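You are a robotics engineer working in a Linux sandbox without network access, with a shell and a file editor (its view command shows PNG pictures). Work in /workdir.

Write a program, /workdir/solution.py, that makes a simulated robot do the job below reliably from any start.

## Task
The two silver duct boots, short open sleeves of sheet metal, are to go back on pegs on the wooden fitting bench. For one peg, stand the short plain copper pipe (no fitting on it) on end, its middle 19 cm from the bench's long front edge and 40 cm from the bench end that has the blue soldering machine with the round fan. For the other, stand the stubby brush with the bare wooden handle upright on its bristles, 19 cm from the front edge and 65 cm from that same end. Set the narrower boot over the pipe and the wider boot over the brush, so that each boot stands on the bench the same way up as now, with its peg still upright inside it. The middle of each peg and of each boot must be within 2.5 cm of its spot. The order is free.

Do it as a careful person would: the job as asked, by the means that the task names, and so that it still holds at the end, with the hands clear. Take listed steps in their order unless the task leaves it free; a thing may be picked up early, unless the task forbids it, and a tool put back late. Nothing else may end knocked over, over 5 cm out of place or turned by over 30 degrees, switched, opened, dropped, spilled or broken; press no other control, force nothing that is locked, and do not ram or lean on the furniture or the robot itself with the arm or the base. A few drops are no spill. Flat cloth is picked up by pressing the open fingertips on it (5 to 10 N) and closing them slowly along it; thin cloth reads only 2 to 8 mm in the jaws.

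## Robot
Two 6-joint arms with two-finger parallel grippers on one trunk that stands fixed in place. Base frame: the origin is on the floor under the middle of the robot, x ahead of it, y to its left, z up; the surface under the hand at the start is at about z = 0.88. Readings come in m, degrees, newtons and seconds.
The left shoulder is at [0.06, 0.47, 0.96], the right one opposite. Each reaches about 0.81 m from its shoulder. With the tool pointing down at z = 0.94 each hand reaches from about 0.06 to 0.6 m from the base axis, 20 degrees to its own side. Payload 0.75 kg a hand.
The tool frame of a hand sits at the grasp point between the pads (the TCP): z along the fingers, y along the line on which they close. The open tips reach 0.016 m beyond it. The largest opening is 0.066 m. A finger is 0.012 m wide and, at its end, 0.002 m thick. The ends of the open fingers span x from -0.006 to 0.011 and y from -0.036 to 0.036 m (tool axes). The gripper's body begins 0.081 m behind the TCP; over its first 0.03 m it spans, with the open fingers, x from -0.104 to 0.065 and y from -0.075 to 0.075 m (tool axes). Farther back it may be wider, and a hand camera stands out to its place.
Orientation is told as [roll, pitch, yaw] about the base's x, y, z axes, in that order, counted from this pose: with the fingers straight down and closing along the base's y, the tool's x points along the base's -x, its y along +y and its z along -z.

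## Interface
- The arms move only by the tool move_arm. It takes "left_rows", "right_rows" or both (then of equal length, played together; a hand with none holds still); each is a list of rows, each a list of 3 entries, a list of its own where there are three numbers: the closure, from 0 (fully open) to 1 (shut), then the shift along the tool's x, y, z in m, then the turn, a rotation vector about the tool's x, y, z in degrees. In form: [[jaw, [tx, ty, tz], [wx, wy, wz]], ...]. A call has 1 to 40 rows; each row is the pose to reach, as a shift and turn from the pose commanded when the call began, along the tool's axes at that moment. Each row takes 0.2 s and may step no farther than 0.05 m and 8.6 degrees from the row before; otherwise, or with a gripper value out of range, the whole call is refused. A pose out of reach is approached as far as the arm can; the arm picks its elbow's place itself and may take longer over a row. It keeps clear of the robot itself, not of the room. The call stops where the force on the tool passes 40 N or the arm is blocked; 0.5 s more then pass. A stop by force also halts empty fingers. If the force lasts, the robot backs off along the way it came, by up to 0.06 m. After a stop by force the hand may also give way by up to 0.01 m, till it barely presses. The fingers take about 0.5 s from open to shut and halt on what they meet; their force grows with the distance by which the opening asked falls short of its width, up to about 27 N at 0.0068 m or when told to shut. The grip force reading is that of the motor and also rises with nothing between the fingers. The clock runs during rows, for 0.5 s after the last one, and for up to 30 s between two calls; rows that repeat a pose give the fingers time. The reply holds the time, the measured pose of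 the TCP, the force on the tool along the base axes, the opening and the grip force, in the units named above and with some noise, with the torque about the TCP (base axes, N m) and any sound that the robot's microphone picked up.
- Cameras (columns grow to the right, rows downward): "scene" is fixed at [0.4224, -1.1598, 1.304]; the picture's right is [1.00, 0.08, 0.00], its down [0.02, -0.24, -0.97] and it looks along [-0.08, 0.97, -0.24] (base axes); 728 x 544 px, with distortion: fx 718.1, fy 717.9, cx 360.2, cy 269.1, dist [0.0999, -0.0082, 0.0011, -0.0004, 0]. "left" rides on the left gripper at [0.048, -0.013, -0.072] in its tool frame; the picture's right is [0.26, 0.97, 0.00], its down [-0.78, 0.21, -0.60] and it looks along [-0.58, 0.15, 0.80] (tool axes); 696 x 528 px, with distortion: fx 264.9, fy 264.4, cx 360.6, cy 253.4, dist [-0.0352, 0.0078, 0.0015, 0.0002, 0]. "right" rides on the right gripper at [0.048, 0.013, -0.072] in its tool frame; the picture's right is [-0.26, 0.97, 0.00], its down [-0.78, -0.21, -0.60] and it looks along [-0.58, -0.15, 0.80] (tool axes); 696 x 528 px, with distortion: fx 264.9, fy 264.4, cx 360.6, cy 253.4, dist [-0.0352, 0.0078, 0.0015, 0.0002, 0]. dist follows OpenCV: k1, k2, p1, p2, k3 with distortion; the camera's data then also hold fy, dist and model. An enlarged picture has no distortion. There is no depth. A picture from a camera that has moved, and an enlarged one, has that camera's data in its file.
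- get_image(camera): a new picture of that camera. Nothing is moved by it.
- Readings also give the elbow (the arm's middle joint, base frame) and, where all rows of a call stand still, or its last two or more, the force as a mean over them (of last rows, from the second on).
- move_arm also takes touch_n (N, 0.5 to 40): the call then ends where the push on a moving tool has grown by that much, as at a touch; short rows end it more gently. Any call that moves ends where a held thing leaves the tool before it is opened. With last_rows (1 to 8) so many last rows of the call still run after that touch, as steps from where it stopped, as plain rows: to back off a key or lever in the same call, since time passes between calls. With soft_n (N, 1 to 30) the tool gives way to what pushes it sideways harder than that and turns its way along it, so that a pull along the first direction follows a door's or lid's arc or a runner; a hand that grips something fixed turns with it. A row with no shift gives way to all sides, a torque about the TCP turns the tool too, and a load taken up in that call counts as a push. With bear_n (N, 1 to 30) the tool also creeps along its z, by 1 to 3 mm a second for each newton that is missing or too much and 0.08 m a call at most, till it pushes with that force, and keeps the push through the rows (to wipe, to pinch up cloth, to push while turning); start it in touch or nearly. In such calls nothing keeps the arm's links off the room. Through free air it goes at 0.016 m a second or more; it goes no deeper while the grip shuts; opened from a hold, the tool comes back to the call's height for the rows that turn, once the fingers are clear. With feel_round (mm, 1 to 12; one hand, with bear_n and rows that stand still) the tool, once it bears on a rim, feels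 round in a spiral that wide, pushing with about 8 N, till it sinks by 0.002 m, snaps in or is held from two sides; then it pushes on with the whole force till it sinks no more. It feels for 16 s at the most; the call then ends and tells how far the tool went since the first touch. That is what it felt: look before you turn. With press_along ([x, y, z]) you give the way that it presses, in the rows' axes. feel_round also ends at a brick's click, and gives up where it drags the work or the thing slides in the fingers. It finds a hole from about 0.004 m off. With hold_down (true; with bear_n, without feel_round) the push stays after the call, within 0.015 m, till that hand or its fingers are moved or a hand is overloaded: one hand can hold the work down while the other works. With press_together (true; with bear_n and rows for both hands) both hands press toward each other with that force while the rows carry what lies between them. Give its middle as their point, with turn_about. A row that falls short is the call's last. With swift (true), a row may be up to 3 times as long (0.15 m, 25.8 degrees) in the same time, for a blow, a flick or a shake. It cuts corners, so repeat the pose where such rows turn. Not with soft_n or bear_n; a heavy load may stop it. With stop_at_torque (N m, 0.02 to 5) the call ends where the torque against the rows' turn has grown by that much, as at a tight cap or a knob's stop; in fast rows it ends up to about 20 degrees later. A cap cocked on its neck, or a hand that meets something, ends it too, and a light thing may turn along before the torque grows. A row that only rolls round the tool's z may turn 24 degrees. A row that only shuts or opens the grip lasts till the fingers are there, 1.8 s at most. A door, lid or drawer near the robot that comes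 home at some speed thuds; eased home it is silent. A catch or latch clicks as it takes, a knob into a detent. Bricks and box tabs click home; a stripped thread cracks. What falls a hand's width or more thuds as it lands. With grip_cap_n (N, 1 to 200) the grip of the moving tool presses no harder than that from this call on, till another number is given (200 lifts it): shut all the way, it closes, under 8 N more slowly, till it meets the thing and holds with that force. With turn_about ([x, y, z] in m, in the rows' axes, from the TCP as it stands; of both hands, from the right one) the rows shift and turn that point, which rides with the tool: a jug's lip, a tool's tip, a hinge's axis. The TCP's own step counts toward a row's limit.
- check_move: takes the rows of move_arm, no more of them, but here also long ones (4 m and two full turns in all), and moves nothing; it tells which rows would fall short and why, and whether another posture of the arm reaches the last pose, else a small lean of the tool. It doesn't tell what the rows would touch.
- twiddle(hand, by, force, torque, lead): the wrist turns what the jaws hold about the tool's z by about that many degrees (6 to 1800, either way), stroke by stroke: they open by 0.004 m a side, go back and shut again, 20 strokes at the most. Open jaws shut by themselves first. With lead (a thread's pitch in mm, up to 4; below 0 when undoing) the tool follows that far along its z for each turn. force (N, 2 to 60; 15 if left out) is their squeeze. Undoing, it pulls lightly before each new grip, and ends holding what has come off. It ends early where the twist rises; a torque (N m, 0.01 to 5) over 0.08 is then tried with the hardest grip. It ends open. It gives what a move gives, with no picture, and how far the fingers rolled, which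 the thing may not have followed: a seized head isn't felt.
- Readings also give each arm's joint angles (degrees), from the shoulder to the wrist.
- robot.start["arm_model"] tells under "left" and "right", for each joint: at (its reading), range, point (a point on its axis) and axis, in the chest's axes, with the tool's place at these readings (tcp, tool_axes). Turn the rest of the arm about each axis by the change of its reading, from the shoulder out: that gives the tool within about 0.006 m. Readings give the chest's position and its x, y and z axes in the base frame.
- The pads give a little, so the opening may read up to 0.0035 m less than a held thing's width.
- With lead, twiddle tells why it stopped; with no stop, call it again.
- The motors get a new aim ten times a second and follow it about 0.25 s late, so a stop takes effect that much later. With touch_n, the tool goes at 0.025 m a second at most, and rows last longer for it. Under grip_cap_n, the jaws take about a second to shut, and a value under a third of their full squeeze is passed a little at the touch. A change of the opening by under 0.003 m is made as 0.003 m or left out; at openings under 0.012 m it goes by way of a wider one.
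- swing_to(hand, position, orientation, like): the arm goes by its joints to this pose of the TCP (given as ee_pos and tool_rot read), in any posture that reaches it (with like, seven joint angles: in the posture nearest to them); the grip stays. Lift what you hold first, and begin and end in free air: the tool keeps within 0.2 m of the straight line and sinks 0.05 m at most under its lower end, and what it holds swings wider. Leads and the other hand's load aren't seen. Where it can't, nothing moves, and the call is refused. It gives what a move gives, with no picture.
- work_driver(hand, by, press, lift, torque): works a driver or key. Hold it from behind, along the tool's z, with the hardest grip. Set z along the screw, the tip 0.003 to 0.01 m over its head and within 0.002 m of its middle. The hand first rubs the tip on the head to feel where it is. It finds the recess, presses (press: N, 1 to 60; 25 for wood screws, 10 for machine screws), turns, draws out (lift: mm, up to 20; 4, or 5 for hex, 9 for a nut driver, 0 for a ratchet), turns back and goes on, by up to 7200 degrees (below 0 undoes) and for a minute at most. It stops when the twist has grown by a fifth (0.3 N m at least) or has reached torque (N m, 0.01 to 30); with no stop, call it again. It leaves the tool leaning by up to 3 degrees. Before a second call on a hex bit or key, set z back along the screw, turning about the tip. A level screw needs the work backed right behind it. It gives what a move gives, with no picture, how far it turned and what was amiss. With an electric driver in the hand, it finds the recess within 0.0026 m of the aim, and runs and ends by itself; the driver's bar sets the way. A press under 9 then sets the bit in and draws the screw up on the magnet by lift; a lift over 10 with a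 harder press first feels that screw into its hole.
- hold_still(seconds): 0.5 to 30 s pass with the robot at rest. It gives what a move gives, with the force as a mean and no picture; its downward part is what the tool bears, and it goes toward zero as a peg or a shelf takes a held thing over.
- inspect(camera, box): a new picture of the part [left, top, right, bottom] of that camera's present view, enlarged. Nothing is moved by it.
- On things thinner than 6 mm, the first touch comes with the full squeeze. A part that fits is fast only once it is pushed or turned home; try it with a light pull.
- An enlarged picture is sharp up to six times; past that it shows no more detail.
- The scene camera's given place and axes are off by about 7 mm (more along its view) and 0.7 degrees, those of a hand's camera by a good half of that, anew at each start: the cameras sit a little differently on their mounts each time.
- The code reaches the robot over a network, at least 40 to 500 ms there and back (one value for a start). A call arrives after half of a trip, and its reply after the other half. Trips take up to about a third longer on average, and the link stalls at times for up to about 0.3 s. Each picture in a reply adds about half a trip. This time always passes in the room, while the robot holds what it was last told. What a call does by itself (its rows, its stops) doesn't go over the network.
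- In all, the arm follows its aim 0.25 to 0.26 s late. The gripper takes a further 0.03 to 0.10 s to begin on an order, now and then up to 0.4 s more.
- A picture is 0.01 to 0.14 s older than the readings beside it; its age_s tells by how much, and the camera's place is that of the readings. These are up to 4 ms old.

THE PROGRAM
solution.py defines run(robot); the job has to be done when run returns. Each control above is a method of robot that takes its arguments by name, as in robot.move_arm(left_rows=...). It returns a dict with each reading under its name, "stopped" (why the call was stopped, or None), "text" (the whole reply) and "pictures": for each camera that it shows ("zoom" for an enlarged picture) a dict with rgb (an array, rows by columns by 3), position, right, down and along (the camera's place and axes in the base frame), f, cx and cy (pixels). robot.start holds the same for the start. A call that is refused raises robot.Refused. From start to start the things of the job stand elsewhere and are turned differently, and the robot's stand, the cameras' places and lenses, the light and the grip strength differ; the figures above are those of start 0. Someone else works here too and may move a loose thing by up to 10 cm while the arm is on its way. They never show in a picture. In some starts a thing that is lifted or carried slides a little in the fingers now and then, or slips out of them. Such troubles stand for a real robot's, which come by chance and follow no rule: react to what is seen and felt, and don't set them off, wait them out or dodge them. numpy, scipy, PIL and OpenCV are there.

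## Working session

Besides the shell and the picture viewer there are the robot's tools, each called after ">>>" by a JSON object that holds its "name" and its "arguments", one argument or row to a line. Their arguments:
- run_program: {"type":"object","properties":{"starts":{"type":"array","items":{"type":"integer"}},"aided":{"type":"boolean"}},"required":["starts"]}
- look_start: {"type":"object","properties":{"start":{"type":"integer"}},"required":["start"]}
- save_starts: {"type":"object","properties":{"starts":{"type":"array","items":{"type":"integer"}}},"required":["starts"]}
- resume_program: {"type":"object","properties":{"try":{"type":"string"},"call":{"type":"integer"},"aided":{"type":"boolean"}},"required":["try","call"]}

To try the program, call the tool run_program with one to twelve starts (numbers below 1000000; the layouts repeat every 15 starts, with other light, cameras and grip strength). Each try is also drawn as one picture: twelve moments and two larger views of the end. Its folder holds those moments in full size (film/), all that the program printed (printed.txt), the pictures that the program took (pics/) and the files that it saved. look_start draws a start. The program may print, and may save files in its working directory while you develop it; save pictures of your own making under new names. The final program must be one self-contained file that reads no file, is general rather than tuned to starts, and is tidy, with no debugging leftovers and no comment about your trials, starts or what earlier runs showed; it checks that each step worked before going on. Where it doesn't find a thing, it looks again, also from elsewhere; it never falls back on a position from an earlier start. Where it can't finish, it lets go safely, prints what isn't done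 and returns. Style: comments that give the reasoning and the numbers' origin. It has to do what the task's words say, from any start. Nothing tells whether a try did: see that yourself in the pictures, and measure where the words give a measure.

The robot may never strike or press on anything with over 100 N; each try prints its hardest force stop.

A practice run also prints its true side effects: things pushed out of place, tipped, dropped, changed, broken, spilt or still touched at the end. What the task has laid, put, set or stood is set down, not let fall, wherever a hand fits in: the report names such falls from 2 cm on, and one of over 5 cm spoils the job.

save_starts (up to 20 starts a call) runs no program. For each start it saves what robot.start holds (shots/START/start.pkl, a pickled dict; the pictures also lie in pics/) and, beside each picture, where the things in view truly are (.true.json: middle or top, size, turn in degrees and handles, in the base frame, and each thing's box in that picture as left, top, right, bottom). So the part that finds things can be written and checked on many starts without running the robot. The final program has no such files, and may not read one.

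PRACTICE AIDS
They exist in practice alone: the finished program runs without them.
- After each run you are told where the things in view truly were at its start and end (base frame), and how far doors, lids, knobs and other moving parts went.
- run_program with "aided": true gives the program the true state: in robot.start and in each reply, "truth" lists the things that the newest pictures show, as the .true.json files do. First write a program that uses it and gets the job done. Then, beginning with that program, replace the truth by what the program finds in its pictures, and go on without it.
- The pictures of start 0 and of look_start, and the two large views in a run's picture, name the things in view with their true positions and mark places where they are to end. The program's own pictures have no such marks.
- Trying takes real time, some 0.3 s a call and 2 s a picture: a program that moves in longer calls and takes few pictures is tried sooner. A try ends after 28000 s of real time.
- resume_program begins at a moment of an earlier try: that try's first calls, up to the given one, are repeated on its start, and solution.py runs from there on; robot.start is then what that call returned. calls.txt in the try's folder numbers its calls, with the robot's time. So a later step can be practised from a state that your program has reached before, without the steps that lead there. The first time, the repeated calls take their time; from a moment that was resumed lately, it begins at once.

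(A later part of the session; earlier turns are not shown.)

```bash
cd /workdir/dev; cat src/1_geometry.py src/2_shapes.py
```

```text
"""Stand the copper pipe and the brush on their spots on the bench, and set a duct boot over each.

The hands' cameras do all the measuring. Outlines of the four round things and the bench's two edges are
fitted to each picture, and one Kalman filter turns these fits into the places of the bench and the things
and into the errors of both arms. The job is a loop: take the first thing that is not seen to be in its
place, clear the way for it if need be, move it, and look again. So a thing that someone has moved, that
has slipped or that has fallen over is simply taken up anew.

Lengths are in metres and poses are 4 x 4 matrices in the base frame, unless a comment says otherwise.
"""
from collections import namedtuple

import cv2
import numpy as np
from scipy.optimize import least_squares
from scipy.spatial.transform import Rotation

# ---------------------------------------------------------------------------------------------- geometry

AHEAD, LEFT, UP = np.eye(3)
TOOL_DOWN = np.diag([-1.0, 1.0, -1.0])      # the tool's axes at roll = pitch = yaw = 0
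inv = np.linalg.inv


def unit(v):
    v = np.asarray(v, float)
    return v / np.maximum(np.linalg.norm(v, axis=-1, keepdims=True), 1e-12)


def rotation(vector):
    """Rotation matrices from rotation vectors (radians) in an array of any shape."""
    return Rotation.from_rotvec(vector.reshape(-1, 3)).as_matrix().reshape(vector.shape + (3,))


def turn(axis, degrees):
    return rotation(np.multiply.outer(np.radians(degrees), axis))


def frame(rot=np.eye(3), pos=(0, 0, 0)):
    rot, pos = np.asarray(rot, float), np.asarray(pos, float)
    pose = np.zeros(np.broadcast_shapes(rot.shape[:-2], pos.shape[:-1]) + (4, 4))
    pose[..., :3, :3], pose[..., :3, 3], pose[..., 3, 3] = rot, pos, 1.0
    return pose


def given_frame(axes, pos):
    """A pose from three axes as the robot reports them: rounded, so they are squared up first."""
    return frame(Rotation.from_matrix(np.transpose(axes)).as_matrix(), pos)


def apply(pose, points):
    return points @ np.swapaxes(pose[..., :3, :3], -1, -2) + pose[..., None, :3, 3]


def raised(pose, by):
    return frame(pos=np.multiply.outer(by, UP)) @ pose


def backed(pose, by):
    """A tool pose drawn back along its fingers."""
    return pose @ frame(pos=-by * UP)


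def tool_pose(pos, roll=0, pitch=0, yaw=0):
    return frame(Rotation.from_euler("xyz", [roll, pitch, yaw], degrees=True).as_matrix() @ TOOL_DOWN, pos)


def apart(a, b):
    """Distance and angle (degrees) between poses."""
    cosine = (np.sum(a[..., :3, :3] * b[..., :3, :3], (-2, -1)) - 1) / 2
    return np.linalg.norm(a[..., :3, 3] - b[..., :3, 3], axis=-1), np.degrees(np.arccos(np.clip(cosine, -1, 1)))


def level_distance(a, b):
    return np.linalg.norm((a - b)[..., :2], axis=-1)


def tilt(pose):
    """Degrees between a pose's z and the vertical."""
    return np.degrees(np.arccos(np.clip(pose[..., 2, 2], -1, 1)))


def swung_to(axis):
    """The shortest rotation that takes the vertical to an axis."""
    about = unit(np.cross(UP, axis) + 1e-9 * AHEAD)
    return rotation(about * np.arccos(np.clip(axis[..., 2:], -1, 1)))


def lattice(*ranges):
    return np.stack(np.meshgrid(*ranges, indexing="ij"), -1).reshape(-1, len(ranges))


class Kinematics:
    """Waist, shoulder and elbow place the wrist's centre; a roll, a pitch and a roll then turn the tool.

    Of the wrist's two postures only the one that the arm starts in is used, so no move passes through
    the straight wrist, where the rolls would whip round.
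    """
    MOVING = [0, 1, 3, 4, 5, 6]     # the third of the model's seven joints is fixed

    def __init__(self, model, chest):
        self.at = np.array(model["at"])[self.MOVING]
        self.low, self.high = np.array(model["range"])[self.MOVING].T
        self.axes = unit(np.array(model["axis"])[self.MOVING] @ chest[:3, :3].T)
        self.points = apply(chest, np.array(model["point"])[self.MOVING])
        self.tool = chest @ given_frame(model["tool_axes"], model["tcp"])
        self.shoulder, elbow, wrist = self.points[[1, 2, 4]]
        self.upper, self.fore = np.linalg.norm(elbow - self.shoulder), np.linalg.norm(wrist - elbow)
        self.hand = np.linalg.norm(self.tool[:3, 3] - wrist)
        side = np.cross(UP, wrist - self.shoulder)
        self.sign = np.sign(np.sum(self.axes * [UP, side, side, wrist - elbow, side, self.tool[:3, 2]], 1))
        self.zero = self.at - self.sign * self._plain_angles(self.tool)[0]

    def _plain_angles(self, pose):
        z = pose[..., :3, 2]
        to_wrist = pose[..., :3, 3] - self.hand * z - self.shoulder
        far = np.linalg.norm(to_wrist, axis=-1)
        out = unit(to_wrist * [1, 1, 0])
        side = np.cross(UP, out)
        rise = np.arcsin(to_wrist[..., 2] / far)
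        a = np.arccos(np.clip((self.upper**2 + far**2 - self.fore**2) / (2 * self.upper * far), -1, 1))
        b = np.arccos(np.clip((self.fore**2 + far**2 - self.upper**2) / (2 * self.fore * far), -1, 1))
        fore = np.cos(rise - b)[..., None] * out + np.sin(rise - b)[..., None] * UP
        hinge = unit(np.cross(fore, z))

        def angle(start, end, about):
            return np.arctan2(np.sum(np.cross(start, end) * about, -1), np.sum(start * end, -1))

        angles = [angle(AHEAD, out, UP), -(rise + a), a + b,
                  angle(side, hinge, fore), angle(fore, z, hinge), angle(hinge, pose[..., :3, 1], z)]
        return np.degrees(np.stack(angles, -1)), self.upper + self.fore - far

    def solve(self, pose):
        return self.solve_with_reach(pose)[0]

    def solve_with_reach(self, pose):
        """Joint readings (degrees) for tool poses, and the length of arm that is left over."""
        angles, spare = self._plain_angles(pose)
        return (self.zero + self.sign * angles + 180) % 360 - 180, spare

    def forward(self, q):
        rot = rotation(np.radians(q - self.at)[..., None] * self.axes)
        links = frame(rot, self.points - (rot @ self.points[..., None])[..., 0])
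        pose = self.tool
        for i in range(5, -1, -1):
            pose = links[..., i, :, :] @ pose
        return pose

    def strain(self, pose):
        """A cost that grows near a joint's limit, a straight wrist or a stretched arm, and bars going past them."""
        q, spare = self.solve_with_reach(pose)
        room = np.minimum(q - self.low, self.high - q).min(-1)
        cost = shortfall(room, 12, 8) + shortfall(q[..., 4], 25, 12) + shortfall(spare, .03, .02)
        return cost + BARRED * ((room < 4) | (q[..., 4] < 10) | (spare < .006))


BARRED = 100.0      # the cost of what must not be done; ordinary costs are of the order of 1


def shortfall(value, wanted, scale):
    return (np.maximum(wanted - value, 0) / scale)**2


# ------------------------------------------------------------------------------- the things and the hand

# From the task: each peg's boot, and its spot from the bench's front edge and from its end.
BOOT_OF = {"brush": "wide", "pipe": "narrow"}
PEG_OF = {boot: peg for peg, boot in BOOT_OF.items()}
SPOT = {"pipe": (.19, .40), "narrow": (.19, .40), "brush": (.19, .65), "wide": (.19, .65)}
ORDER = ("brush", "pipe", "narrow", "wide")
WORDS = {"pipe": "the copper pipe", "brush": "the brush", "narrow": "the narrower boot", "wide": "the wider boot"}

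# The things' measures, as read off the cameras' pictures. Each is a stack of round pieces along its own z,
# from its foot: height and radius at the lower end, then at the upper. The brush: bristles, ferrule, handle.
PIECES = {"pipe": [(0, .0135, .11, .0135)],
          "brush": [(0, .0192, .0205, .0162), (.0205, .016, .0345, .016), (.0345, .011, .085, .013)],
          "narrow": [(0, .051, .09, .051)],
          "wide": [(0, .076, .09, .076)]}
HEIGHT = {name: pieces[-1][2] for name, pieces in PIECES.items()}
WALL = {"narrow": .05, "wide": .075}        # radius of the middle of a boot's 2 mm wall
GIRTH = {"pipe": .015, "brush": .0192, "narrow": .0555, "wide": .0805}      # radius over burr, bristles or bead
# Circles that show as lines: height, radius, number of points, and whether as a bright stripe or as an edge.
# A boot shows the inside of its foot, its bead and its rim; the outside of its foot is lost in its shadow.
RINGS = {"pipe": [(0, .0135, 16, 0), (.11, .0135, 16, 0)],
         "brush": [(0, .0192, 12, 0), (.0205, .016, 8, 0), (.0345, .016, 16, 0), (.0345, .011, 16, 0),
                   (.085, .013, 24, 0)],
         "narrow": [(0, .049, 32, 0), (.045, .0553, 32, 0), (.09, .05, 48, 1)],
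         "wide": [(0, .074, 32, 0), (.045, .0803, 32, 0), (.09, .075, 48, 1)]}
# Places of a known colour: class, radius, heights, and degrees round the axis from the side facing the eye.
ALL_ROUND = range(0, 360, 30)
PATCHES = {"pipe": [("copper", .0135, (.01, .04, .07, .1), (-45, -15, 15, 45))],
           "brush": [("handle", .0127, (.045, .06, .075), (-30, 0, 30)), ("steel", .0137, (.0345,), ALL_ROUND)],
           "narrow": [("steel", .05, (.09,), ALL_ROUND)],
           "wide": [("steel", .075, (.09,), ALL_ROUND)]}

FULL_OPENING = .066


def block(*sides):
    """Points that fill a box, about 2 cm apart."""
    return lattice(*[np.linspace(low, high, int((high - low) / .02) + 2) for low, high in sides])


# The gripper behind its fingers, in tool axes: the fingers' rail, the camera, the box opposite, the wrist.
HAND_BODY = np.vstack([block((-.035, .033), (-.075, .075), (-.103, -.076)),
                       block((.045, .066), (-.024, .024), (-.095, -.07)),
                       block((-.112, -.057), (-.026, .026), (-.14, -.098)),
                       block((-.028, .028), (-.028, .028), (-.23, -.12))])


def fingers(opening):
    """Points on each of the two wedge-shaped fingers, from sections of (z, half width, thickness)."""
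    sections = ((.016, .007, .003), (.003, .011, .008), (-.009, .016, .013), (-.022, .02, .018),
                (-.035, .024, .023), (-.058, .031, .027))
    return np.array([[(x, side * (opening / 2 + y), z) for z, half, thick in sections
                      for x in (-half, 0, half) for y in (0, thick)] for side in (1, -1)])


def hull(name):
    """Points round a thing, in its own frame."""
    angle, z = lattice(np.radians(np.arange(0, 360, 15 if name in WALL else 60)), np.linspace(0, HEIGHT[name], 4)).T
    return np.column_stack([GIRTH[name] * np.cos(angle), GIRTH[name] * np.sin(angle), z])


def middle(name, pose):
    return pose[..., :3, 3] + pose[..., :3, 2] * HEIGHT[name] / 2


def resting(name, place, heading=None):
    """A thing with its middle over a place on the bench: upright, or lying with its top to a heading (radians)."""
    if heading is None:
        return frame(pos=place)
    foot, top = RINGS[name][0][1], RINGS[name][-1][1]
    axis = unit(np.stack([np.cos(heading), np.sin(heading), np.full_like(heading, (top - foot) / HEIGHT[name])], -1))
    return frame(swung_to(axis), place + UP * (foot + top) / 2 - axis * HEIGHT[name] / 2)


def nudged(name, pose, by):
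    """A thing shifted by by[:3] and turned about its middle by the rotation vector by[3:]."""
    rot = rotation(by[..., 3:]) @ pose[..., :3, :3]
    return frame(rot, middle(name, pose) + by[..., :3] - rot[..., 2] * HEIGHT[name] / 2)


def gap(points, name, pose):
    """The least distance of each set of points from a thing, taken as a full cylinder; below 0 inside."""
    p = apply(inv(pose), points)
    beside = np.hypot(p[..., 0], p[..., 1]) - GIRTH[name]
    beyond = np.abs(p[..., 2] - HEIGHT[name] / 2) - HEIGHT[name] / 2
    outside = np.hypot(np.maximum(beside, 0), np.maximum(beyond, 0))
    return (outside + np.minimum(np.maximum(beside, beyond), 0)).min(-1)


def screened(points, eye, name):
    """Which points the thing hides from the eye; all in the thing's own frame."""
    sight = eye - points
    square = sight[..., 0]**2 + sight[..., 1]**2 + 1e-12
    nearest = -(points[..., 0] * sight[..., 0] + points[..., 1] * sight[..., 1]) / square
    hidden = False
    for z0, r0, z1, r1 in PIECES[name]:
        # Each piece is taken 1 mm smaller, so that it does not hide the lines on its own skin.
        inside = nearest**2 - (points[..., 0]**2 + points[..., 1]**2 - (min(r0, r1) - .001)**2) / square
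        half = np.sqrt(np.maximum(inside, 0))
        enters, leaves = np.clip(nearest - half, 0, 1), np.clip(nearest + half, 0, 1)
        za, zb = (points[..., 2] + t * sight[..., 2] for t in (enters, leaves))
        z0, z1 = z0 + .001, z1 - .001
        if name in WALL:
            struck = (enters > 0) & (za > z0) & (za < z1) | (leaves < 1) & (zb > z0) & (zb < z1)
        else:
            struck = (np.maximum(za, zb) > z0) & (np.minimum(za, zb) < z1)
        hidden = hidden | struck & (leaves > enters)
    return hidden


def around(r, angle, z):
    return np.stack(np.broadcast_arrays(r * np.cos(angle), r * np.sin(angle), z), -1)


def outline(name, eyes):
    """Points on the lines that a thing shows to each eye, in its frame: places, directions, stripe?, seen?"""
    bearing, off_axis = np.arctan2(eyes[:, 1:2], eyes[:, :1]), np.hypot(eyes[:, 1:2], eyes[:, :1])
    points, ways, stripe = [], [], []
    for z, r, n, bright in RINGS[name]:
        angle = np.tile(np.arange(n) * 2 * np.pi / n, (len(eyes), 1))
        points.append(around(r, angle, z))
        ways.append(around(1, angle + np.pi / 2, 0))
        stripe += [bright] * n
    first_flank = len(stripe)
    for z0, r0, z1, r1 in PIECES[name]:
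        n = int((z1 - z0) / (.011 if name in WALL else .005))
        share = (np.arange(n) + .5) / n
        r = r0 + share * (r1 - r0)
        for side in (1, -1):
            angle = bearing + side * np.arccos(np.minimum(r / off_axis, 1))
            points.append(around(r, angle, z0 + share * (z1 - z0)))
            ways.append(unit(around(r1 - r0, angle, z1 - z0)))
            stripe += [0] * n
    points = np.concatenate(points, 1)
    seen = ~screened(points, eyes[:, None], name)
    seen[:, first_flank:] &= off_axis > 2.5 * GIRTH[name]       # from near the axis, flanks merge with rings
    return points, np.concatenate(ways, 1), np.array(stripe), seen
```

```bash
cd /workdir/dev; cat src/3_vision.py src/4_world.py
```

```text
# ------------------------------------------------------------------------------------------------ seeing

DIRECTIONS = 12     # lines are sorted by direction in steps of 15 degrees
Trace = namedtuple("Trace", "places pixels normals stripe seen shown")
Fit = namedtuple("Fit", "pose merit quality share tint")


def disc(radius):
    return cv2.getStructuringElement(cv2.MORPH_ELLIPSE, (2 * radius + 1,) * 2)


def direction_of(normals):
    return np.round(np.arctan2(normals[..., 1], normals[..., 0]) * DIRECTIONS / np.pi).astype(int) % DIRECTIONS


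def spread_of(shift, lean, height=None, swing=None):
    """How far a pose may be off: shifts along the base axes, then turns about them (given in degrees)."""
    return np.array([shift, shift, height or shift, *np.radians([lean, lean, swing or lean])])


class View:
    """One picture of a hand's camera, freed of distortion, with its colours classed and its lines sorted.

    Colours are logarithms taken against the bench's wood in the same picture, which cancels exposure and cast.
    The owner sets `pose` (the camera's best known pose) and `things` (what may hide something else).
    """

    def __init__(self, picture, tool, opening):
        self.pose = given_frame([picture[k] for k in ("right", "down", "along")], picture["position"])
        self.mount = inv(tool) @ self.pose
        self.things = {}
        self.f, self.centre = np.array([picture["f"], picture["fy"]]), np.array([picture["cx"], picture["cy"]])
        self.size = np.array(picture["rgb"].shape[1::-1])
        lens = np.array([[self.f[0], 0, self.centre[0]], [0, self.f[1], self.centre[1]], [0, 0, 1]])
        maps = cv2.initUndistortRectifyMap(lens, np.array(picture["dist"]), None, lens, self.size, cv2.CV_32FC1)
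        self.rgb = cv2.remap(picture["rgb"], *maps, cv2.INTER_CUBIC, borderMode=cv2.BORDER_REPLICATE)
        log = np.log(cv2.GaussianBlur(self.rgb.astype(np.float32), (0, 0), 1) + 20)     # 20 tames grain in the dark
        colour = np.dstack([log.mean(2), log[..., 0] - log[..., 1], log[..., 1] - log[..., 2]])
        self.free = self._beside_fingers(colour[..., 0], opening)
        # Wood has a log(red / blue) of 0.3 to 0.5, steel and floor about 0; wood fills most of any picture.
        warm = self.free & (colour[..., 1] + colour[..., 2] > .22)
        wood = np.median(colour[warm if warm.any() else self.free], 0)
        light, red, yellow = np.moveaxis(colour - wood, 2, 0)
        # Against wood, copper is 0.2 to 0.4 redder, the brush's handle about 0.12, and steel 0.35 less warm.
        classes = {"copper": (red - .12) / .08, "handle": np.minimum(red - .02, .27 - red) / .05,
                   "steel": np.minimum((-red - yellow - .1) / .1, (light + .9) / .3)}
        self.classes = {kind: cv2.dilate(np.clip(c, 0, 1), disc(1)) for kind, c in classes.items()}
        self.wooden = (red + yellow > -.42 * wood[1:].sum()) & (light > -1) | (self.rgb[..., 0] > 249)
        self.lines = self._lines(colour * np.float32([1, 3, 2]), log[..., 2])
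        self.lines_near = np.array([[cv2.dilate(m, disc(4)) for m in kind] for kind in self.lines])

    def _beside_fingers(self, light, opening):
        """The pixels clear of the fingers. Their outline may be 12 px off with the mount, so there darkness decides."""
        hand = np.zeros(light.shape, np.uint8)
        for finger in fingers(opening):
            corners = np.clip(self.project(apply(inv(self.mount), finger)), -3000, 3000).astype(np.int32)
            cv2.fillConvexPoly(hand, cv2.convexHull(corners), 1)
        core, fringe = cv2.erode(hand, disc(12)) > 0, cv2.dilate(hand, disc(14)) > 0
        dark = light < np.percentile(light[core], 30) + .3
        free = cv2.dilate((core | fringe & dark).astype(np.uint8), disc(6)) == 0
        free[[0, 1, -2, -1]] = free[:, [0, 1, -2, -1]] = False      # what lies outside is looked up on the border
        return free

    def _lines(self, colour, blue):
        """Strengths from 0 to 1 of edges and of bright stripes, for each direction, thinned to their crests.

        They level off, so that a faint line all round a thing counts for more than a short glaring one.
        """
        gx, gy = (cv2.Sobel(colour, -1, *order, scale=1 / 8) for order in ((1, 0), (0, 1)))
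        slopes = [cv2.GaussianBlur(p.sum(2), (0, 0), .7) for p in (gx * gx, gx * gy, gy * gy)]
        # A boot's rim stands out best in blue; it is 2 px wide from afar and 8 px in the hand.
        bends = [[cv2.Sobel(cv2.GaussianBlur(blue, (0, 0), blur), -1, *order, scale=-(blur + .4) / 4)
                  for order in ((2, 0), (1, 1), (0, 2))] for blur in (.8, 2.8)]

        def toward(tensor, angle):
            c, s = np.float32([np.cos(angle), np.sin(angle)])
            return c * c * tensor[0] + 2 * c * s * tensor[1] + s * s * tensor[2]

        lines = np.zeros((2, DIRECTIONS) + blue.shape, np.float32)
        for k in range(DIRECTIONS):
            across, along = np.pi * k / DIRECTIONS + np.array([0, np.pi / 2])
            edge = np.sqrt(np.abs(toward(slopes, across))) - 1.5 * np.sqrt(np.abs(toward(slopes, along)))
            stripe = np.max([toward(b, across) - 2 * np.abs(toward(b, along)) for b in bends], 0)
            for kind, strength in enumerate(np.maximum([edge, stripe], 0)):
                crest = cv2.dilate(strength, np.ones((5, 5), np.uint8)) + 1e-6
                lines[kind, k] = strength / (strength + .015) * (strength / crest)**2 * self.free
        lines[1] = np.maximum(lines[1], .6 * lines[0])      # before glaring wood a rim is just an edge
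        return lines

    def project(self, places):
        """Pixels of places in the camera's frame."""
        return self.centre + self.f * places[..., :2] / np.maximum(places[..., 2:], .005)

    def index(self, pixels):
        p = np.clip(pixels + .5, 0, self.size - 1).astype(int)
        return p[..., 1], p[..., 0]

    def shows(self, places, but=None):
        """Which places (camera frame) lie in the picture, behind neither a finger nor a thing."""
        shown = self.free[self.index(self.project(places))] & (places[..., 2] > .02)
        for name, pose in self.things.items():
            if name != but:
                to_thing = inv(pose) @ self.pose
                shown &= ~screened(apply(to_thing, places), to_thing[:3, 3], name)
        return shown

    def trace(self, name, poses):
        """Where the outline of a thing would lie in the picture, for each pose."""
        to_camera = inv(self.pose) @ poses
        points, ways, stripe, seen = outline(name, inv(to_camera)[:, :3, 3])
        places = apply(to_camera, points)
        pixels = self.project(places)
        way = self.project(apply(to_camera, points + 1e-4 * ways)) - pixels
        return Trace(places, pixels, unit(way[..., ::-1] * [1, -1]), stripe, seen, seen & self.shows(places, name))

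    def patches(self, name, poses):
        """For each of a thing's coloured patches at each pose: how many points have the colour, and how many show."""
        to_camera = inv(self.pose) @ poses
        eyes = inv(to_camera)[:, None, :3, 3]
        for kind, r, heights, angles in PATCHES[name]:
            z, angle = lattice(heights, np.radians(angles)).T
            angle = angle + np.arctan2(eyes[..., 1], eyes[..., 0])
            points = around(r, angle, z)
            places = apply(to_camera, points)
            shown = ~screened(points, eyes, name) & self.shows(places, name)
            if kind != "steel":     # steel is looked for on ledges, the rest on flanks, which a grazing look misses
                shown &= np.sum(unit(eyes - points) * around(1, angle, 0), -1) > .12
            yield (self.classes[kind][self.index(self.project(places))] * shown).sum(1), shown.sum(1)

    def tint(self, name, poses):
        """How well, from 0 to 1, the colours agree with a thing at each pose; 0.55 where they cannot tell."""
        return np.min([(right + 3 * .55) / (shown + 3) for right, shown in self.patches(name, poses)], 0)

    def rate(self, name, poses, lines):
        """Merit of each pose and its parts: mean line strength (0.2 by chance), share of the outline in view, tint."""
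        t = self.trace(name, poses)
        strength = lines[(t.stripe, direction_of(t.normals)) + self.index(t.pixels)]
        quality = (strength * t.shown).sum(1) / (t.shown.sum(1) + 1)
        share, tint = t.shown.sum(1) / (t.seen.sum(1) + 1), self.tint(name, poses)
        return (quality - .2 + .4 * np.minimum(tint - .55, 0)) * np.sqrt(share), quality, share, tint

    def match(self, pixels, normals, stripe, reach):
        """How many pixels along its normal the best line lies from each point, and how strong it is."""
        steps = np.linspace(-reach, reach, 2 * min(reach, 8) + 1)
        at = self.index(pixels[..., None, :] + steps[:, None] * normals[..., None, :])
        strength = self.lines[(stripe[:, None], direction_of(normals)[..., None]) + at]
        strength = strength * np.exp(-(steps / reach)**2 / 1.5)
        weight = strength**4 + 1e-9
        return (weight * steps).sum(-1) / weight.sum(-1), strength.max(-1)

    def pull(self, name, poses, reach):
        """Weighted equations, slopes @ nudge = offsets, for the nudge that lays the outline on the lines."""
        t = self.trace(name, poses)
        offsets, strength = self.match(t.pixels, t.normals, t.stripe, reach)
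        depth = np.maximum(t.places[..., 2:], .02)
        sideways = t.normals * self.f / depth
        forward = -(sideways * t.places[..., :2]).sum(-1, keepdims=True) / depth
        by_shift = np.concatenate([sideways, forward], -1) @ self.pose[:3, :3].T
        by_turn = np.cross(apply(self.pose, t.places) - middle(name, poses)[:, None], by_shift)
        weight = strength * t.shown / (.6 * reach)
        return np.concatenate([by_shift, by_turn], -1) * weight[..., None], offsets * weight

    def find(self, name, homes, spread):
        """The best fit of a thing near any of some poses: thousands are tried roughly, the best pulled onto the lines."""
        rng = np.random.default_rng(0)
        homes = homes.reshape(-1, 4, 4)
        homes = homes[np.arange(max(2000, 5 * len(homes))) % len(homes)]
        by = rng.normal(size=(len(homes), 6)) * spread * .8
        merit = self.rate(name, nudged(name, homes, by), self.lines_near)[0]
        for keep, reaches in ((250, (10, 6, 4)), (30, (5, 3, 3, 2, 2))):
            best = np.argsort(-merit)[:keep]
            homes, by = homes[best], by[best]
            for reach in reaches:
                slopes, offsets = self.pull(name, nudged(name, homes, by), reach)
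                across = np.swapaxes(slopes, 1, 2)
                by = by + np.linalg.solve(across @ slopes + np.diag(spread**-2),
                                          across @ offsets[..., None] - (by / spread**2)[..., None])[..., 0]
            poses = nudged(name, homes, by)
            merit, *parts = self.rate(name, poses, self.lines)
            merit = merit - .004 * ((by / spread)**2).sum(1)
        best = np.argmax(merit)
        return Fit(poses[best], merit[best], *(part[best] for part in parts))

    def search(self, name, places, lying):
        """The best fit of a thing that stands, or lies, at one of many places on the bench; None if no colour fits."""
        high = places + UP * (.015 if lying else .8 * HEIGHT[name])
        # Seen from less than 35 degrees above, rings flatten to lines and match anything in the room behind.
        places = places[unit(self.pose[:3, 3] - high)[:, 2] > np.sin(np.radians(35))]
        headings = np.radians(np.arange(0, 180 if name == "pipe" else 360, 15)) if lying else None
        homes = resting(name, places[:, None], headings).reshape(-1, 4, 4)
        if not len(homes):
            return None
        right = next(self.patches(name, homes))[0]
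        homes = homes[np.argsort(-right)[:min(np.sum(right > .5), 1200)]]
        return self.find(name, homes, spread_of(.007, 3, .012, 7 if lying else 3)) if len(homes) else None

    def on_wood(self, name, pose):
        """Whether bare wood shows all round a lying peg, which tells it from the cables in their tray."""
        along = lattice([-1, 1], np.linspace(-.015, HEIGHT[name] + .015, 10))
        side = unit(np.cross(UP, pose[:3, 2])) * (GIRTH[name] + .012)
        places = apply(inv(self.pose), pose[:3, 3] + along @ np.array([side, pose[:3, 2]]))
        shown = self.shows(places, name)
        return np.sum(shown & self.wooden[self.index(self.project(places))]) > .75 * shown.sum()

    def bench_edge(self, inward, offsets, lengths, height):
        """Rays to both ends of the longest straight line that has wood on its inward side only, or None.

        The picture is read along a grid on the bench's plane: `offsets` along `inward`, `lengths` along the line.
        """
        along = np.abs(np.cross(UP, inward))

        def seen_at(offset, length):
            return apply(inv(self.pose), offset[..., None] * inward + length[..., None] * along + height * UP)

        offset, length = np.meshgrid(offsets, lengths, indexing="ij")
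        places = seen_at(offset, length)
        shown, wooden = self.shows(places), self.wooden[self.index(self.project(places))]
        step = shown & wooden
        for k in range(1, 7):
            step &= np.roll(shown & wooden, -k, 0) & np.roll(shown & ~wooden, k, 0)
        offset, length = offset[7:-7][step[7:-7]], length[7:-7][step[7:-7]]
        if not len(offset):
            return None
        slopes = np.arange(-.25, .25, .005)[:, None, None]      # the bench's turn and the camera's error: 14 degrees
        through = np.random.default_rng(0).integers(len(offset), size=(100, 1))
        on_line = np.abs(offset - offset[through] - slopes * (length - length[through])) < .004
        on_line = on_line.reshape(-1, len(offset))[np.argmax(on_line.sum(-1))]
        if on_line.sum() * (lengths[1] - lengths[0]) < .15:     # longer than the side of any loose thing
            return None
        offset, length = offset[on_line], length[on_line]
        pixels = self.project(seen_at(np.polyval(np.polyfit(length, offset, 1), length), length))
        ends = pixels[[np.argmin(length), np.argmax(length)]]
        normal = unit((ends[1] - ends[0])[::-1] * [1, -1])
        off, strength = self.match(pixels, np.tile(normal, (len(pixels), 1)), np.zeros(len(pixels), int), 3)
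        share = np.linalg.norm(pixels - ends[0], axis=1) / np.linalg.norm(ends[1] - ends[0])
        ends = ends + np.polyval(np.polyfit(share, off, 1, w=strength + .01), [0, 1])[:, None] * normal
        return unit(np.column_stack([(ends - self.centre) / self.f, [1, 1]]))


# ----------------------------------------------------------------------------------------- what is known

class World:
    """A Kalman filter over both arms' errors, the bench and the things that rest on it.

    An arm's readings are off mainly by a fixed amount in each joint, and its camera by a fixed amount on its
    mount. What these leave unexplained (`play`) is estimated afresh for each picture, and holds till the next.
    """
    SIZES = {**{(side, part): 6 for side in ("left", "right") for part in ("joints", "mount", "play")},
             "bench": 4,                            # its corner's x, y and z, and its turn
             **{name: 3 for name in ORDER}}         # the middle's x and y, and the heading if it lies
    JOINT_ERRORS = (1.0, .7, .7, 2.0, 1.2, 2.5)     # degrees; at the hand they add up to the stated 2 to 6
    MOUNT_ERRORS = spread_of(.003, .3)
    PLAY = spread_of(.0015, .3)
    GATE = 30       # chi-square beyond which a sighting of up to six numbers contradicts what is known

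    def __init__(self):
        ends = np.cumsum(list(self.SIZES.values()))
        self.slot = {key: slice(end - size, end) for (key, size), end in zip(self.SIZES.items(), ends)}
        self.x, self.cov = np.zeros(ends[-1]), np.eye(ends[-1])
        for side in ("left", "right"):
            self.reset((side, "joints"), 0, self.JOINT_ERRORS)
            self.reset((side, "mount"), 0, self.MOUNT_ERRORS)
        # Only the bench's height is given; its edges may be anywhere in reach till they are seen.
        self.reset("bench", (0, 0, .88, 0), (1, 1, .005, .1))
        self.edges_seen = [0, 0]        # agreeing sightings of the front edge and of the end
        self.lying = {}                 # for each thing that has a place on the bench: does it lie?
        self.missing = set(ORDER)       # things to look for; their last place still counts as taken
        self.views = []                 # the last pictures, kept to tell where the bench is bare

    def reset(self, key, mean, spread):
        s = self.slot[key]
        self.x[s], self.cov[s], self.cov[:, s] = mean, 0, 0
        self.cov[s, s] = np.diag(np.square(spread))

    def update(self, misfit):
        """Takes in a sighting, given as its misfit (in standard deviations) for a state, unless it contradicts."""
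        root = np.linalg.cholesky(self.cov)
        best = least_squares(lambda u: np.r_[u, misfit(self.x + root @ u)], np.zeros(len(self.x)), max_nfev=6)
        if 2 * best.cost > self.GATE:
            return False
        self.x, self.cov = self.x + root @ best.x, root @ inv(best.jac.T @ best.jac) @ root.T
        return True

    def part(self, key, x=None):
        return (self.x if x is None else x)[self.slot[key]]

    def error(self, side, part, x=None):
        by = self.part((side, part), x)
        return frame(rotation(by[3:]), by[:3])

    def tool(self, arm, x=None):
        joints = arm.q + self.part((arm.side, "joints"), x)
        return arm.kinematics.forward(joints) @ self.error(arm.side, "play", x)

    def camera(self, arm, view, x=None):
        return self.tool(arm, x) @ view.mount @ self.error(arm.side, "mount", x)

    def bench(self, x=None):
        """Origin at the corner by the soldering machine (on the robot's right), x inward, y along the front edge."""
        state = self.part("bench", x)
        return frame(rotation(state[3] * UP), state[:3])

    def on_bench(self, from_front, from_end):
        return apply(self.bench(), lattice(from_front, from_end, 0))

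    @property
    def level(self):
        return self.part("bench")[2]

    def spot(self, name):
        return self.on_bench(*SPOT[name])[0]

    def pose(self, name, x=None):
        state = self.part(name, x)
        return resting(name, np.r_[state[:2], self.part("bench", x)[2]], state[2] if self.lying[name] else None)

    def place(self, name):
        return np.r_[self.part(name)[:2], self.level]

    @property
    def things(self):
        return {name: self.pose(name) for name in self.lying}

    def put(self, name, pose):
        """Notes where a thing is thought to be; so loosely that the next sighting alone decides."""
        self.lying[name] = bool(tilt(pose) > 45)
        self.reset(name, (*middle(name, pose)[:2], np.arctan2(pose[1, 2], pose[0, 2])), (.03, .03, .3))

    def observe(self, arm, view):
        """Learns what it can from a hand's new picture, and returns the names of the resting things seen."""
        self.reset((arm.side, "play"), 0, self.PLAY)
        self.views = self.views[-11:] + [view]

        def refresh():
            view.pose = self.camera(arm, view)
            view.things = {**{n: self.pose(n) for n in self.lying if n not in self.missing}, **arm.carried}

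        refresh()
        self._see_edges(arm, view)
        seen = set()
        for name in sorted(self.lying, key=lambda n: np.linalg.norm(self.place(n) - view.pose[:3, 3])):
            refresh()
            if self._see_again(arm, view, name):
                seen.add(name)
                self.missing.discard(name)
        for name in ("wide", "narrow", "pipe", "brush"):        # the plainest first, to explain their lines away
            refresh()
            if name in self.missing and self._search(arm, view, name):
                seen.add(name)
                self.missing.discard(name)
        refresh()
        return seen

    @staticmethod
    def _surplus(name, fit):
        """By how much a fit's lines beat those of chance matches. The brush is wood on wood, so its are faint."""
        return fit.quality - (.3 if name == "brush" else .38) + min(fit.tint - .45, 0)

    def _see_again(self, arm, view, name):
        """Looks for a thing where it was. It is missing only if it should be in plain view and nothing like it is."""
        pose = self.pose(name)
        far = np.linalg.norm(middle(name, pose) - view.pose[:3, 3])
        share = view.rate(name, pose[None], view.lines)[2][0]
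        enough = .25 if name in WALL else .45       # a near boot fills more than the picture
        if share < enough or far > .55:
            return False
        fit = view.find(name, pose, spread_of(.005 + .02 * far, 3))
        surplus = self._surplus(name, fit)
        if surplus > 0 and fit.share > .8 * enough:
            if self._see_thing(arm, view, name, fit) or surplus > .05 and self._adopt(arm, view, name, fit):
                return True
        if share > enough + .25 and far < .45:
            self.missing.add(name)
        return False

    def _search(self, arm, view, name):
        # The strip of the bench in the arms' reach, in steps that the fit's spread bridges.
        places = lattice(np.arange(.15, .66, .008), np.arange(-.7, .6, .008), self.level)
        if min(self.edges_seen):
            places = places[(apply(inv(self.bench()), places)[:, :2] > 0).all(1)]
        fits = [view.search(name, places, lying) for lying in ([False] if name in WALL else [False, True])]
        fits = [fit for fit in fits if fit and self._surplus(name, fit) > .03 and fit.share > .55 and fit.tint > .56
                and (tilt(fit.pose) < 45 or view.on_wood(name, fit.pose))]
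        return bool(fits) and self._adopt(arm, view, name, max(fits, key=lambda fit: fit.merit))

    def _adopt(self, arm, view, name, fit):
        """Takes a fit for the thing's new place, if it rests on the bench there."""
        before = self.x.copy(), self.cov.copy(), dict(self.lying)
        self.put(name, fit.pose)
        if self._see_thing(arm, view, name, fit):
            return True
        self.x, self.cov, self.lying = before
        return False

    def _see_thing(self, arm, view, name, fit):
        slopes, offsets = view.pull(name, fit.pose[None], 2)
        q, r = np.linalg.qr(slopes[0] * .4)     # neighbouring points err alike, so each counts for less
        wanted = q.T @ offsets[0] * .4
        # The shapes are true to about 1 mm and a degree, and their size, which tells the distance, to 1.5 %.
        sight = np.r_[middle(name, fit.pose) - view.pose[:3, 3], 0, 0, 0]
        doubt = np.diag(spread_of(.001, 1)**2) + .015**2 * np.outer(sight, sight)
        weigh = inv(np.linalg.cholesky(np.eye(6) + r @ doubt @ r.T))

        def misfit(x):
            pose = view.pose @ inv(self.camera(arm, view, x)) @ self.pose(name, x)
            nudge = np.r_[middle(name, pose) - middle(name, fit.pose), np.cross(fit.pose[:3, 2], pose[:3, 2])]
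            return weigh @ (r @ nudge - wanted)

        return self.update(misfit)

    def _see_edges(self, arm, view):
        grids = ((np.arange(.05, .45, .003), np.arange(-.8, .8, .005)),
                 (np.arange(-.9, -.3, .003), np.arange(.1, .7, .004)))
        for k, inward in enumerate((AHEAD, LEFT)):
            eye = view.pose[:3, 3]
            rays = view.bench_edge(inward, *grids[k], self.level) if eye[2] > self.level + .15 else None
            # From outside an edge the bench's side shows as well, and could be taken for more of the top.
            if rays is None or (rays @ view.pose[:3, :3].T @ inward).min() > .1:
                continue

            def misfit(x):
                bench, camera = self.bench(x), self.camera(arm, view, x)
                plane = unit(np.cross(bench[:3, 1 - k], bench[:3, 3] - camera[:3, 3]))
                return rays @ camera[:3, :3].T @ plane * view.f[0]      # in pixels, and good to about one

            self.edges_seen[k] += self.update(misfit)
            view.pose = self.camera(arm, view)

    def bare(self, places, radius):
        """Which places have plain wood all round them, as far as the last pictures show."""
        points = places[:, None] + around(*lattice(np.linspace(0, radius, 6), np.radians(np.arange(0, 360, 15))).T, 0)
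        shown = wood = np.zeros(points.shape[:2], bool)
        for view in self.views:
            seen_at = apply(inv(view.pose), points)
            shows = view.shows(seen_at)
            shown, wood = shown | shows, wood | shows & view.wooden[view.index(view.project(seen_at))]
        return (wood.mean(1) > .7) & ((shown & ~wood).mean(1) < .03)
```

```bash
cd /workdir/dev; cat src/5_arm.py src/6_plan.py
```

```text
# ------------------------------------------------------------------------------------------------ moving

class Trouble(Exception):
    """A step did not work; the job looks again and tries anew."""


class Arm:
    """Moves one hand to true poses, allowing for the errors that the filter has found and for friction."""
    # Degrees by which friction keeps each joint behind its command; a little less than the readings show,
    # since falling short is safer than overshooting.
    FRICTION = np.array([.1, .7, .55, .15, .3, .1])

    def __init__(self, robot, side, world):
        self.robot, self.side, self.world = robot, side, world
        chest = given_frame(robot.start["chest axes"], robot.start["chest position"])
        self.kinematics = Kinematics(robot.start["arm_model"][side], chest)
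        self.jaw, self.lead = 0.0, np.zeros(6)      # lead: how far each joint's command is ahead of the joint
        self.load, self.held = None, None           # the thing in the hand, and its pose in tool axes
        self._read(robot.start)

    def _read(self, reply):
        self.reading = tool_pose(reply[self.side + "_ee_pos"], *reply[self.side + "_tool_rot"])
        self.q = self.kinematics.solve(self.reading)
        self.opening = reply[self.side + "_grip_width"]

    @property
    def pose(self):
        return self.world.tool(self)

    @property
    def carried(self):
        return {self.load: self.pose @ self.held} if self.load else {}

    def unload(self):
        """Notes that the load is now somewhere under the hand, and has to be looked for."""
        name, self.load = self.load, None
        self.world.put(name, self.pose @ self.held)
        self.world.missing.add(name)
        return name

    def _send(self, steps):
        rows = [[self.jaw, s[:3, 3].tolist(), Rotation.from_matrix(s[:3, :3]).as_rotvec(degrees=True).tolist()]
                for s in steps]
        reply = self.robot.move_arm(**{self.side + "_rows": rows})
        self._read(reply)
        # Fingers that have lost their load close up to 0; even a boot's wall keeps them 3 mm apart.
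        if self.load and self.opening < (.0012 if self.load in WALL else .012):
            raise Trouble(f"{WORDS[self.unload()]} slipped out of the fingers")
        if reply["stopped"]:
            self.lead[:] = 0
            raise Trouble(f"the {self.side} arm was stopped: {reply['stopped']}")

    def follow(self, poses):
        """Goes through poses that lie at most 25 mm and 5 degrees apart, which leaves room for the lead."""
        forward = self.kinematics.forward
        path = self.kinematics.solve(poses @ inv(self.world.error(self.side, "play")))
        path = np.unwrap(np.vstack([self.q, path - self.world.part((self.side, "joints"))]), period=360, axis=0)
        leads = [self.lead]
        for step in np.diff(path, axis=0):      # a joint that turns round must first take up its friction
            change = np.sign(step) * np.minimum(5 * np.abs(step), 1)
            leads.append(np.clip(leads[-1] + change, -self.FRICTION, self.FRICTION))
        commands = path + leads
        for k in range(0, len(poses), 40):
            self._send(inv(forward(commands[k])) @ forward(commands[k + 1:k + 41]))
        self.lead = np.clip((commands[-1] - self.q + 180) % 360 - 180, -self.FRICTION, self.FRICTION)

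    def line(self, goal, step=.02):
        start = self.pose
        far, angle = apart(start, goal)
        share = np.linspace(0, 1, int(max(far / step, angle / 5)) + 3)[1:, None]
        swing = Rotation.from_matrix(start[:3, :3].T @ goal[:3, :3]).as_rotvec()
        self.follow(frame(start[:3, :3] @ rotation(share * swing), start[:3, 3] + share * (goal - start)[:3, 3]))

    def reach(self, goal, step=.02, within=.002):
        """A straight move, aimed anew twice at most: more could pile up force against something in the way."""
        self.line(goal, step)
        for _ in range(2):
            far, angle = apart(self.pose, goal)
            if far < within and angle < 1.5:
                break
            self.line(goal, step)

    def travel(self, goal):
        """A long move by the joints, arched as high as it takes to keep hand and load clear of the things."""
        share = np.linspace(0, 1, 121)
        start, end = self.kinematics.solve(np.array([self.pose, goal]))
        plain = self.kinematics.forward(start + share[:, None] * (end - start))
        arches = np.array([-.04, 0, .02, .04, .07, .1, .15])
        paths = raised(plain, arches[:, None] * np.minimum(1, 5 * np.minimum(share, 1 - share)))
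        tried = paths[:, 3:-3:3]
        cost = self.kinematics.strain(tried) + crowding(tried, self.opening, self.world.things, self.world.level)
        if self.load:
            cost += closeness(apply(tried @ self.held, hull(self.load)), self.world.things, self.world.level)
        path = paths[np.argmin(cost.mean(1) + 5 * np.abs(arches))]
        far, angle = apart(path[:-1], path[1:])
        rows = np.cumsum(np.maximum(far / .02, angle / 4))
        self.follow(path[1 + np.minimum(np.searchsorted(rows, np.arange(1, rows[-1] + 1)), len(rows) - 1)])

    def set_opening(self, opening):
        self.jaw = 1 - opening / FULL_OPENING
        self._send(np.array([np.eye(4)] * 2))

    def look(self):
        """Takes a picture, measures how the load sits in the fingers, and returns the resting things seen."""
        view = View(self.robot.get_image(camera=self.side)["pictures"][self.side], self.reading, self.opening)
        if self.load:
            view.pose = self.world.camera(self, view)
            view.things = self.world.things
            # A load mostly swings about the pads, a boot by 10 degrees as they flatten on its wall; it may slide too.
            pads = backed(self.pose, -PAD)
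            swings = frame(rotation(np.random.default_rng(0).normal(size=(400, 3)) * np.radians(7)))
            homes = pads @ swings @ inv(pads) @ self.pose @ self.held
            fits = [view.find(self.load, self.pose @ self.held, spread_of(.003, 3)),
                    view.find(self.load, homes, spread_of(.007, 4))]
            fit = fits[int(fits[1].merit > fits[0].merit + .015)]
            if fit.quality > .3 and fit.share > .2:
                self.held = inv(self.pose) @ fit.pose
        return self.world.observe(self, view)


# ---------------------------------------------------------------------------------------------- planning

PAD = .007          # things are gripped this far beyond the TCP, midway along the pads
HOVER = .045        # the last look before a grip, with the fingertips still clear of the thing
HIGH = .1           # the first look, from where a thing that was moved by 10 cm is still in view
WALL_RELEASE = .015     # the opening that frees a boot's wall; a wider one would bring a finger near the peg
Grasp = namedtuple("Grasp", "cost arm tool held opening")


def closeness(points, things, level):
    """A cost for points that come within 25 mm of a thing or the bench; under 6 mm (twice our error) is barred."""
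    gaps = np.array([points[..., 2].min(-1) - level] + [gap(points, name, pose) for name, pose in things.items()])
    return (shortfall(gaps, .025, .012) + BARRED * (gaps < .006)).sum(0)


def crowding(tools, opening, things, level, gripped=None):
    """The cost of hand poses for what they come near. The fingers may near the bench and the gripped thing."""
    others = {name: pose for name, pose in things.items() if name != gripped}
    # The body keeps 2 cm more from the bench, for the low clutter there that is not modelled.
    return (closeness(apply(tools, HAND_BODY), things, level + .02)
            + closeness(apply(tools, fingers(opening).reshape(-1, 3)), others, -1 if gripped else level))


def grips(name, pose):
    """Kinds of grip on a thing: a cost, and the tool's poses in the thing's frame, from every side that is open."""
    def at(point, lean, yaws):
        return turn(UP, yaws), backed(tool_pose(point, 0, lean), PAD)

    everywhere = np.arange(0, 360, 15)
    if name in WALL:        # by the wall, 16 mm under the rim; the hand may lean along the wall to gain reach
        kinds = [(-lean / 50, *at((0, side * WALL[name], .074), lean, everywhere))
                 for lean in (0, -15, -30, -45) for side in (1, -1)]
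    elif tilt(pose) < 45:   # near the top, so that it hangs steadily
        kinds = [(-lean / 100, *at((0, 0, HEIGHT[name] - .024), lean, everywhere)) for lean in (0, -15, -30, -40, -50)]
    else:
        # A lying peg is taken from above, a little over its middle, with the hand leaning toward the peg's top:
        # once the peg is upright the hand then slopes down to it, clear of the bench. Turned half round, the
        # hand has its camera on the side of the peg's top, and sees less of the foot.
        down = np.degrees(np.arctan2(-pose[2, 1], -pose[2, 0]))
        kinds = [(abs(lean - 65) / 30 + 10 * (height - .06) + half,
                  *at((0, 0, height), lean if half else -lean, [down + 180 * half]))
                 for lean in (60, 65, 70, 80, 90) for half in (0, 1) for height in (.06, .07)]
    return np.array([cost for cost, _, _ in kinds]), np.array([frame(spins) @ tool for _, spins, tool in kinds])


def lift_for(name, things, *places):
    """How high a thing is lifted at places: a boot with a peg in the way clears it by 25 mm, all else stays low."""
    over = [HEIGHT[peg] for peg, pose in things.items() for place in places
            if name in WALL and peg in BOOT_OF and level_distance(middle(peg, pose), place) < GIRTH[name]]
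    return max(over, default=.02) + .025


def placings(arm, name, held, place, things):
    """Tool poses that stand a held thing on a place, turned every 15 degrees, and their costs."""
    goal = frame(pos=place)
    tools = frame(turn(UP, np.arange(0, 360, 15)), place) @ inv(held)[..., None, :, :]
    others = {n: pose for n, pose in things.items() if n != name}
    cost = sum(arm.kinematics.strain(t) for t in (tools, raised(tools, lift_for(name, others, place)), backed(tools, HOVER)))
    cost += crowding(tools, WALL_RELEASE if name in WALL else FULL_OPENING, {**others, name: goal}, place[2], name)
    if name in WALL:
        others = {n: pose for n, pose in others.items() if n != PEG_OF[name] or level_distance(middle(n, pose), place) > .025}
    return tools, cost + closeness(apply(goal, hull(name)), others, -1)


def best_grasp(arms, name, place, things):
    """The arm and grip that take a thing up and stand it on a place at the least cost."""
    poses, plans = [things[name]], []
    if name == "pipe" and tilt(poses[0]) > 45:      # either end of the pipe will do as its foot
        poses.append(poses[0] @ frame(turn(AHEAD, 180), UP * HEIGHT[name]))
    lift = lift_for(name, things, middle(name, poses[0]))
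    for pose in poses:
        base, ways = grips(name, pose)
        tools, held = pose @ ways, inv(ways)
        placed = {arm: placings(arm, name, held[:, 0], place, things) for arm in arms}      # the same from any side
        for opening, extra in ((.03, 0), (WALL_RELEASE, 2)) if name in WALL else ((FULL_OPENING, 0), (.05, 1)):
            near = base[:, None] + extra + sum(crowding(t, opening, things, place[2], name)
                                               for t in (tools, backed(tools, HOVER)))
            for arm, (goals, at_goal) in placed.items():
                q = arm.kinematics.solve(tools)
                way = np.abs(arm.kinematics.solve(goals)[:, None] - q[:, :, None]).max(-1) / 150    # short ways are safer
                cost = near + (at_goal[:, None] + way).min(-1) + np.abs(q[..., 5]) / 200
                cost += sum(arm.kinematics.strain(t) for t in (tools, raised(tools, lift), backed(tools, HIGH)))
                best = np.unravel_index(np.argmin(cost), cost.shape)
                plans.append(Grasp(cost[best], arm, tools[best], held[best], opening))
    return min(plans, key=lambda plan: plan.cost)


def vantage(arms, point, distance, yaw=0):
    """An arm and a pose that point the fingers at a point, which puts it amid the picture's unobstructed half."""
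    lean, swing = lattice(np.arange(0, 41, 5), np.arange(-90, 91, 15)).T
    tools = backed(frame(turn(UP, yaw + swing) @ turn(LEFT, -lean) @ TOOL_DOWN, point), distance)
    costs = np.array([arm.kinematics.strain(tools) + lean / 10 + np.abs(swing) / 60
                      + level_distance(arm.kinematics.shoulder, point) for arm in arms])
    which, best = np.unravel_index(np.argmin(costs), costs.shape)
    return arms[which], tools[best]
```

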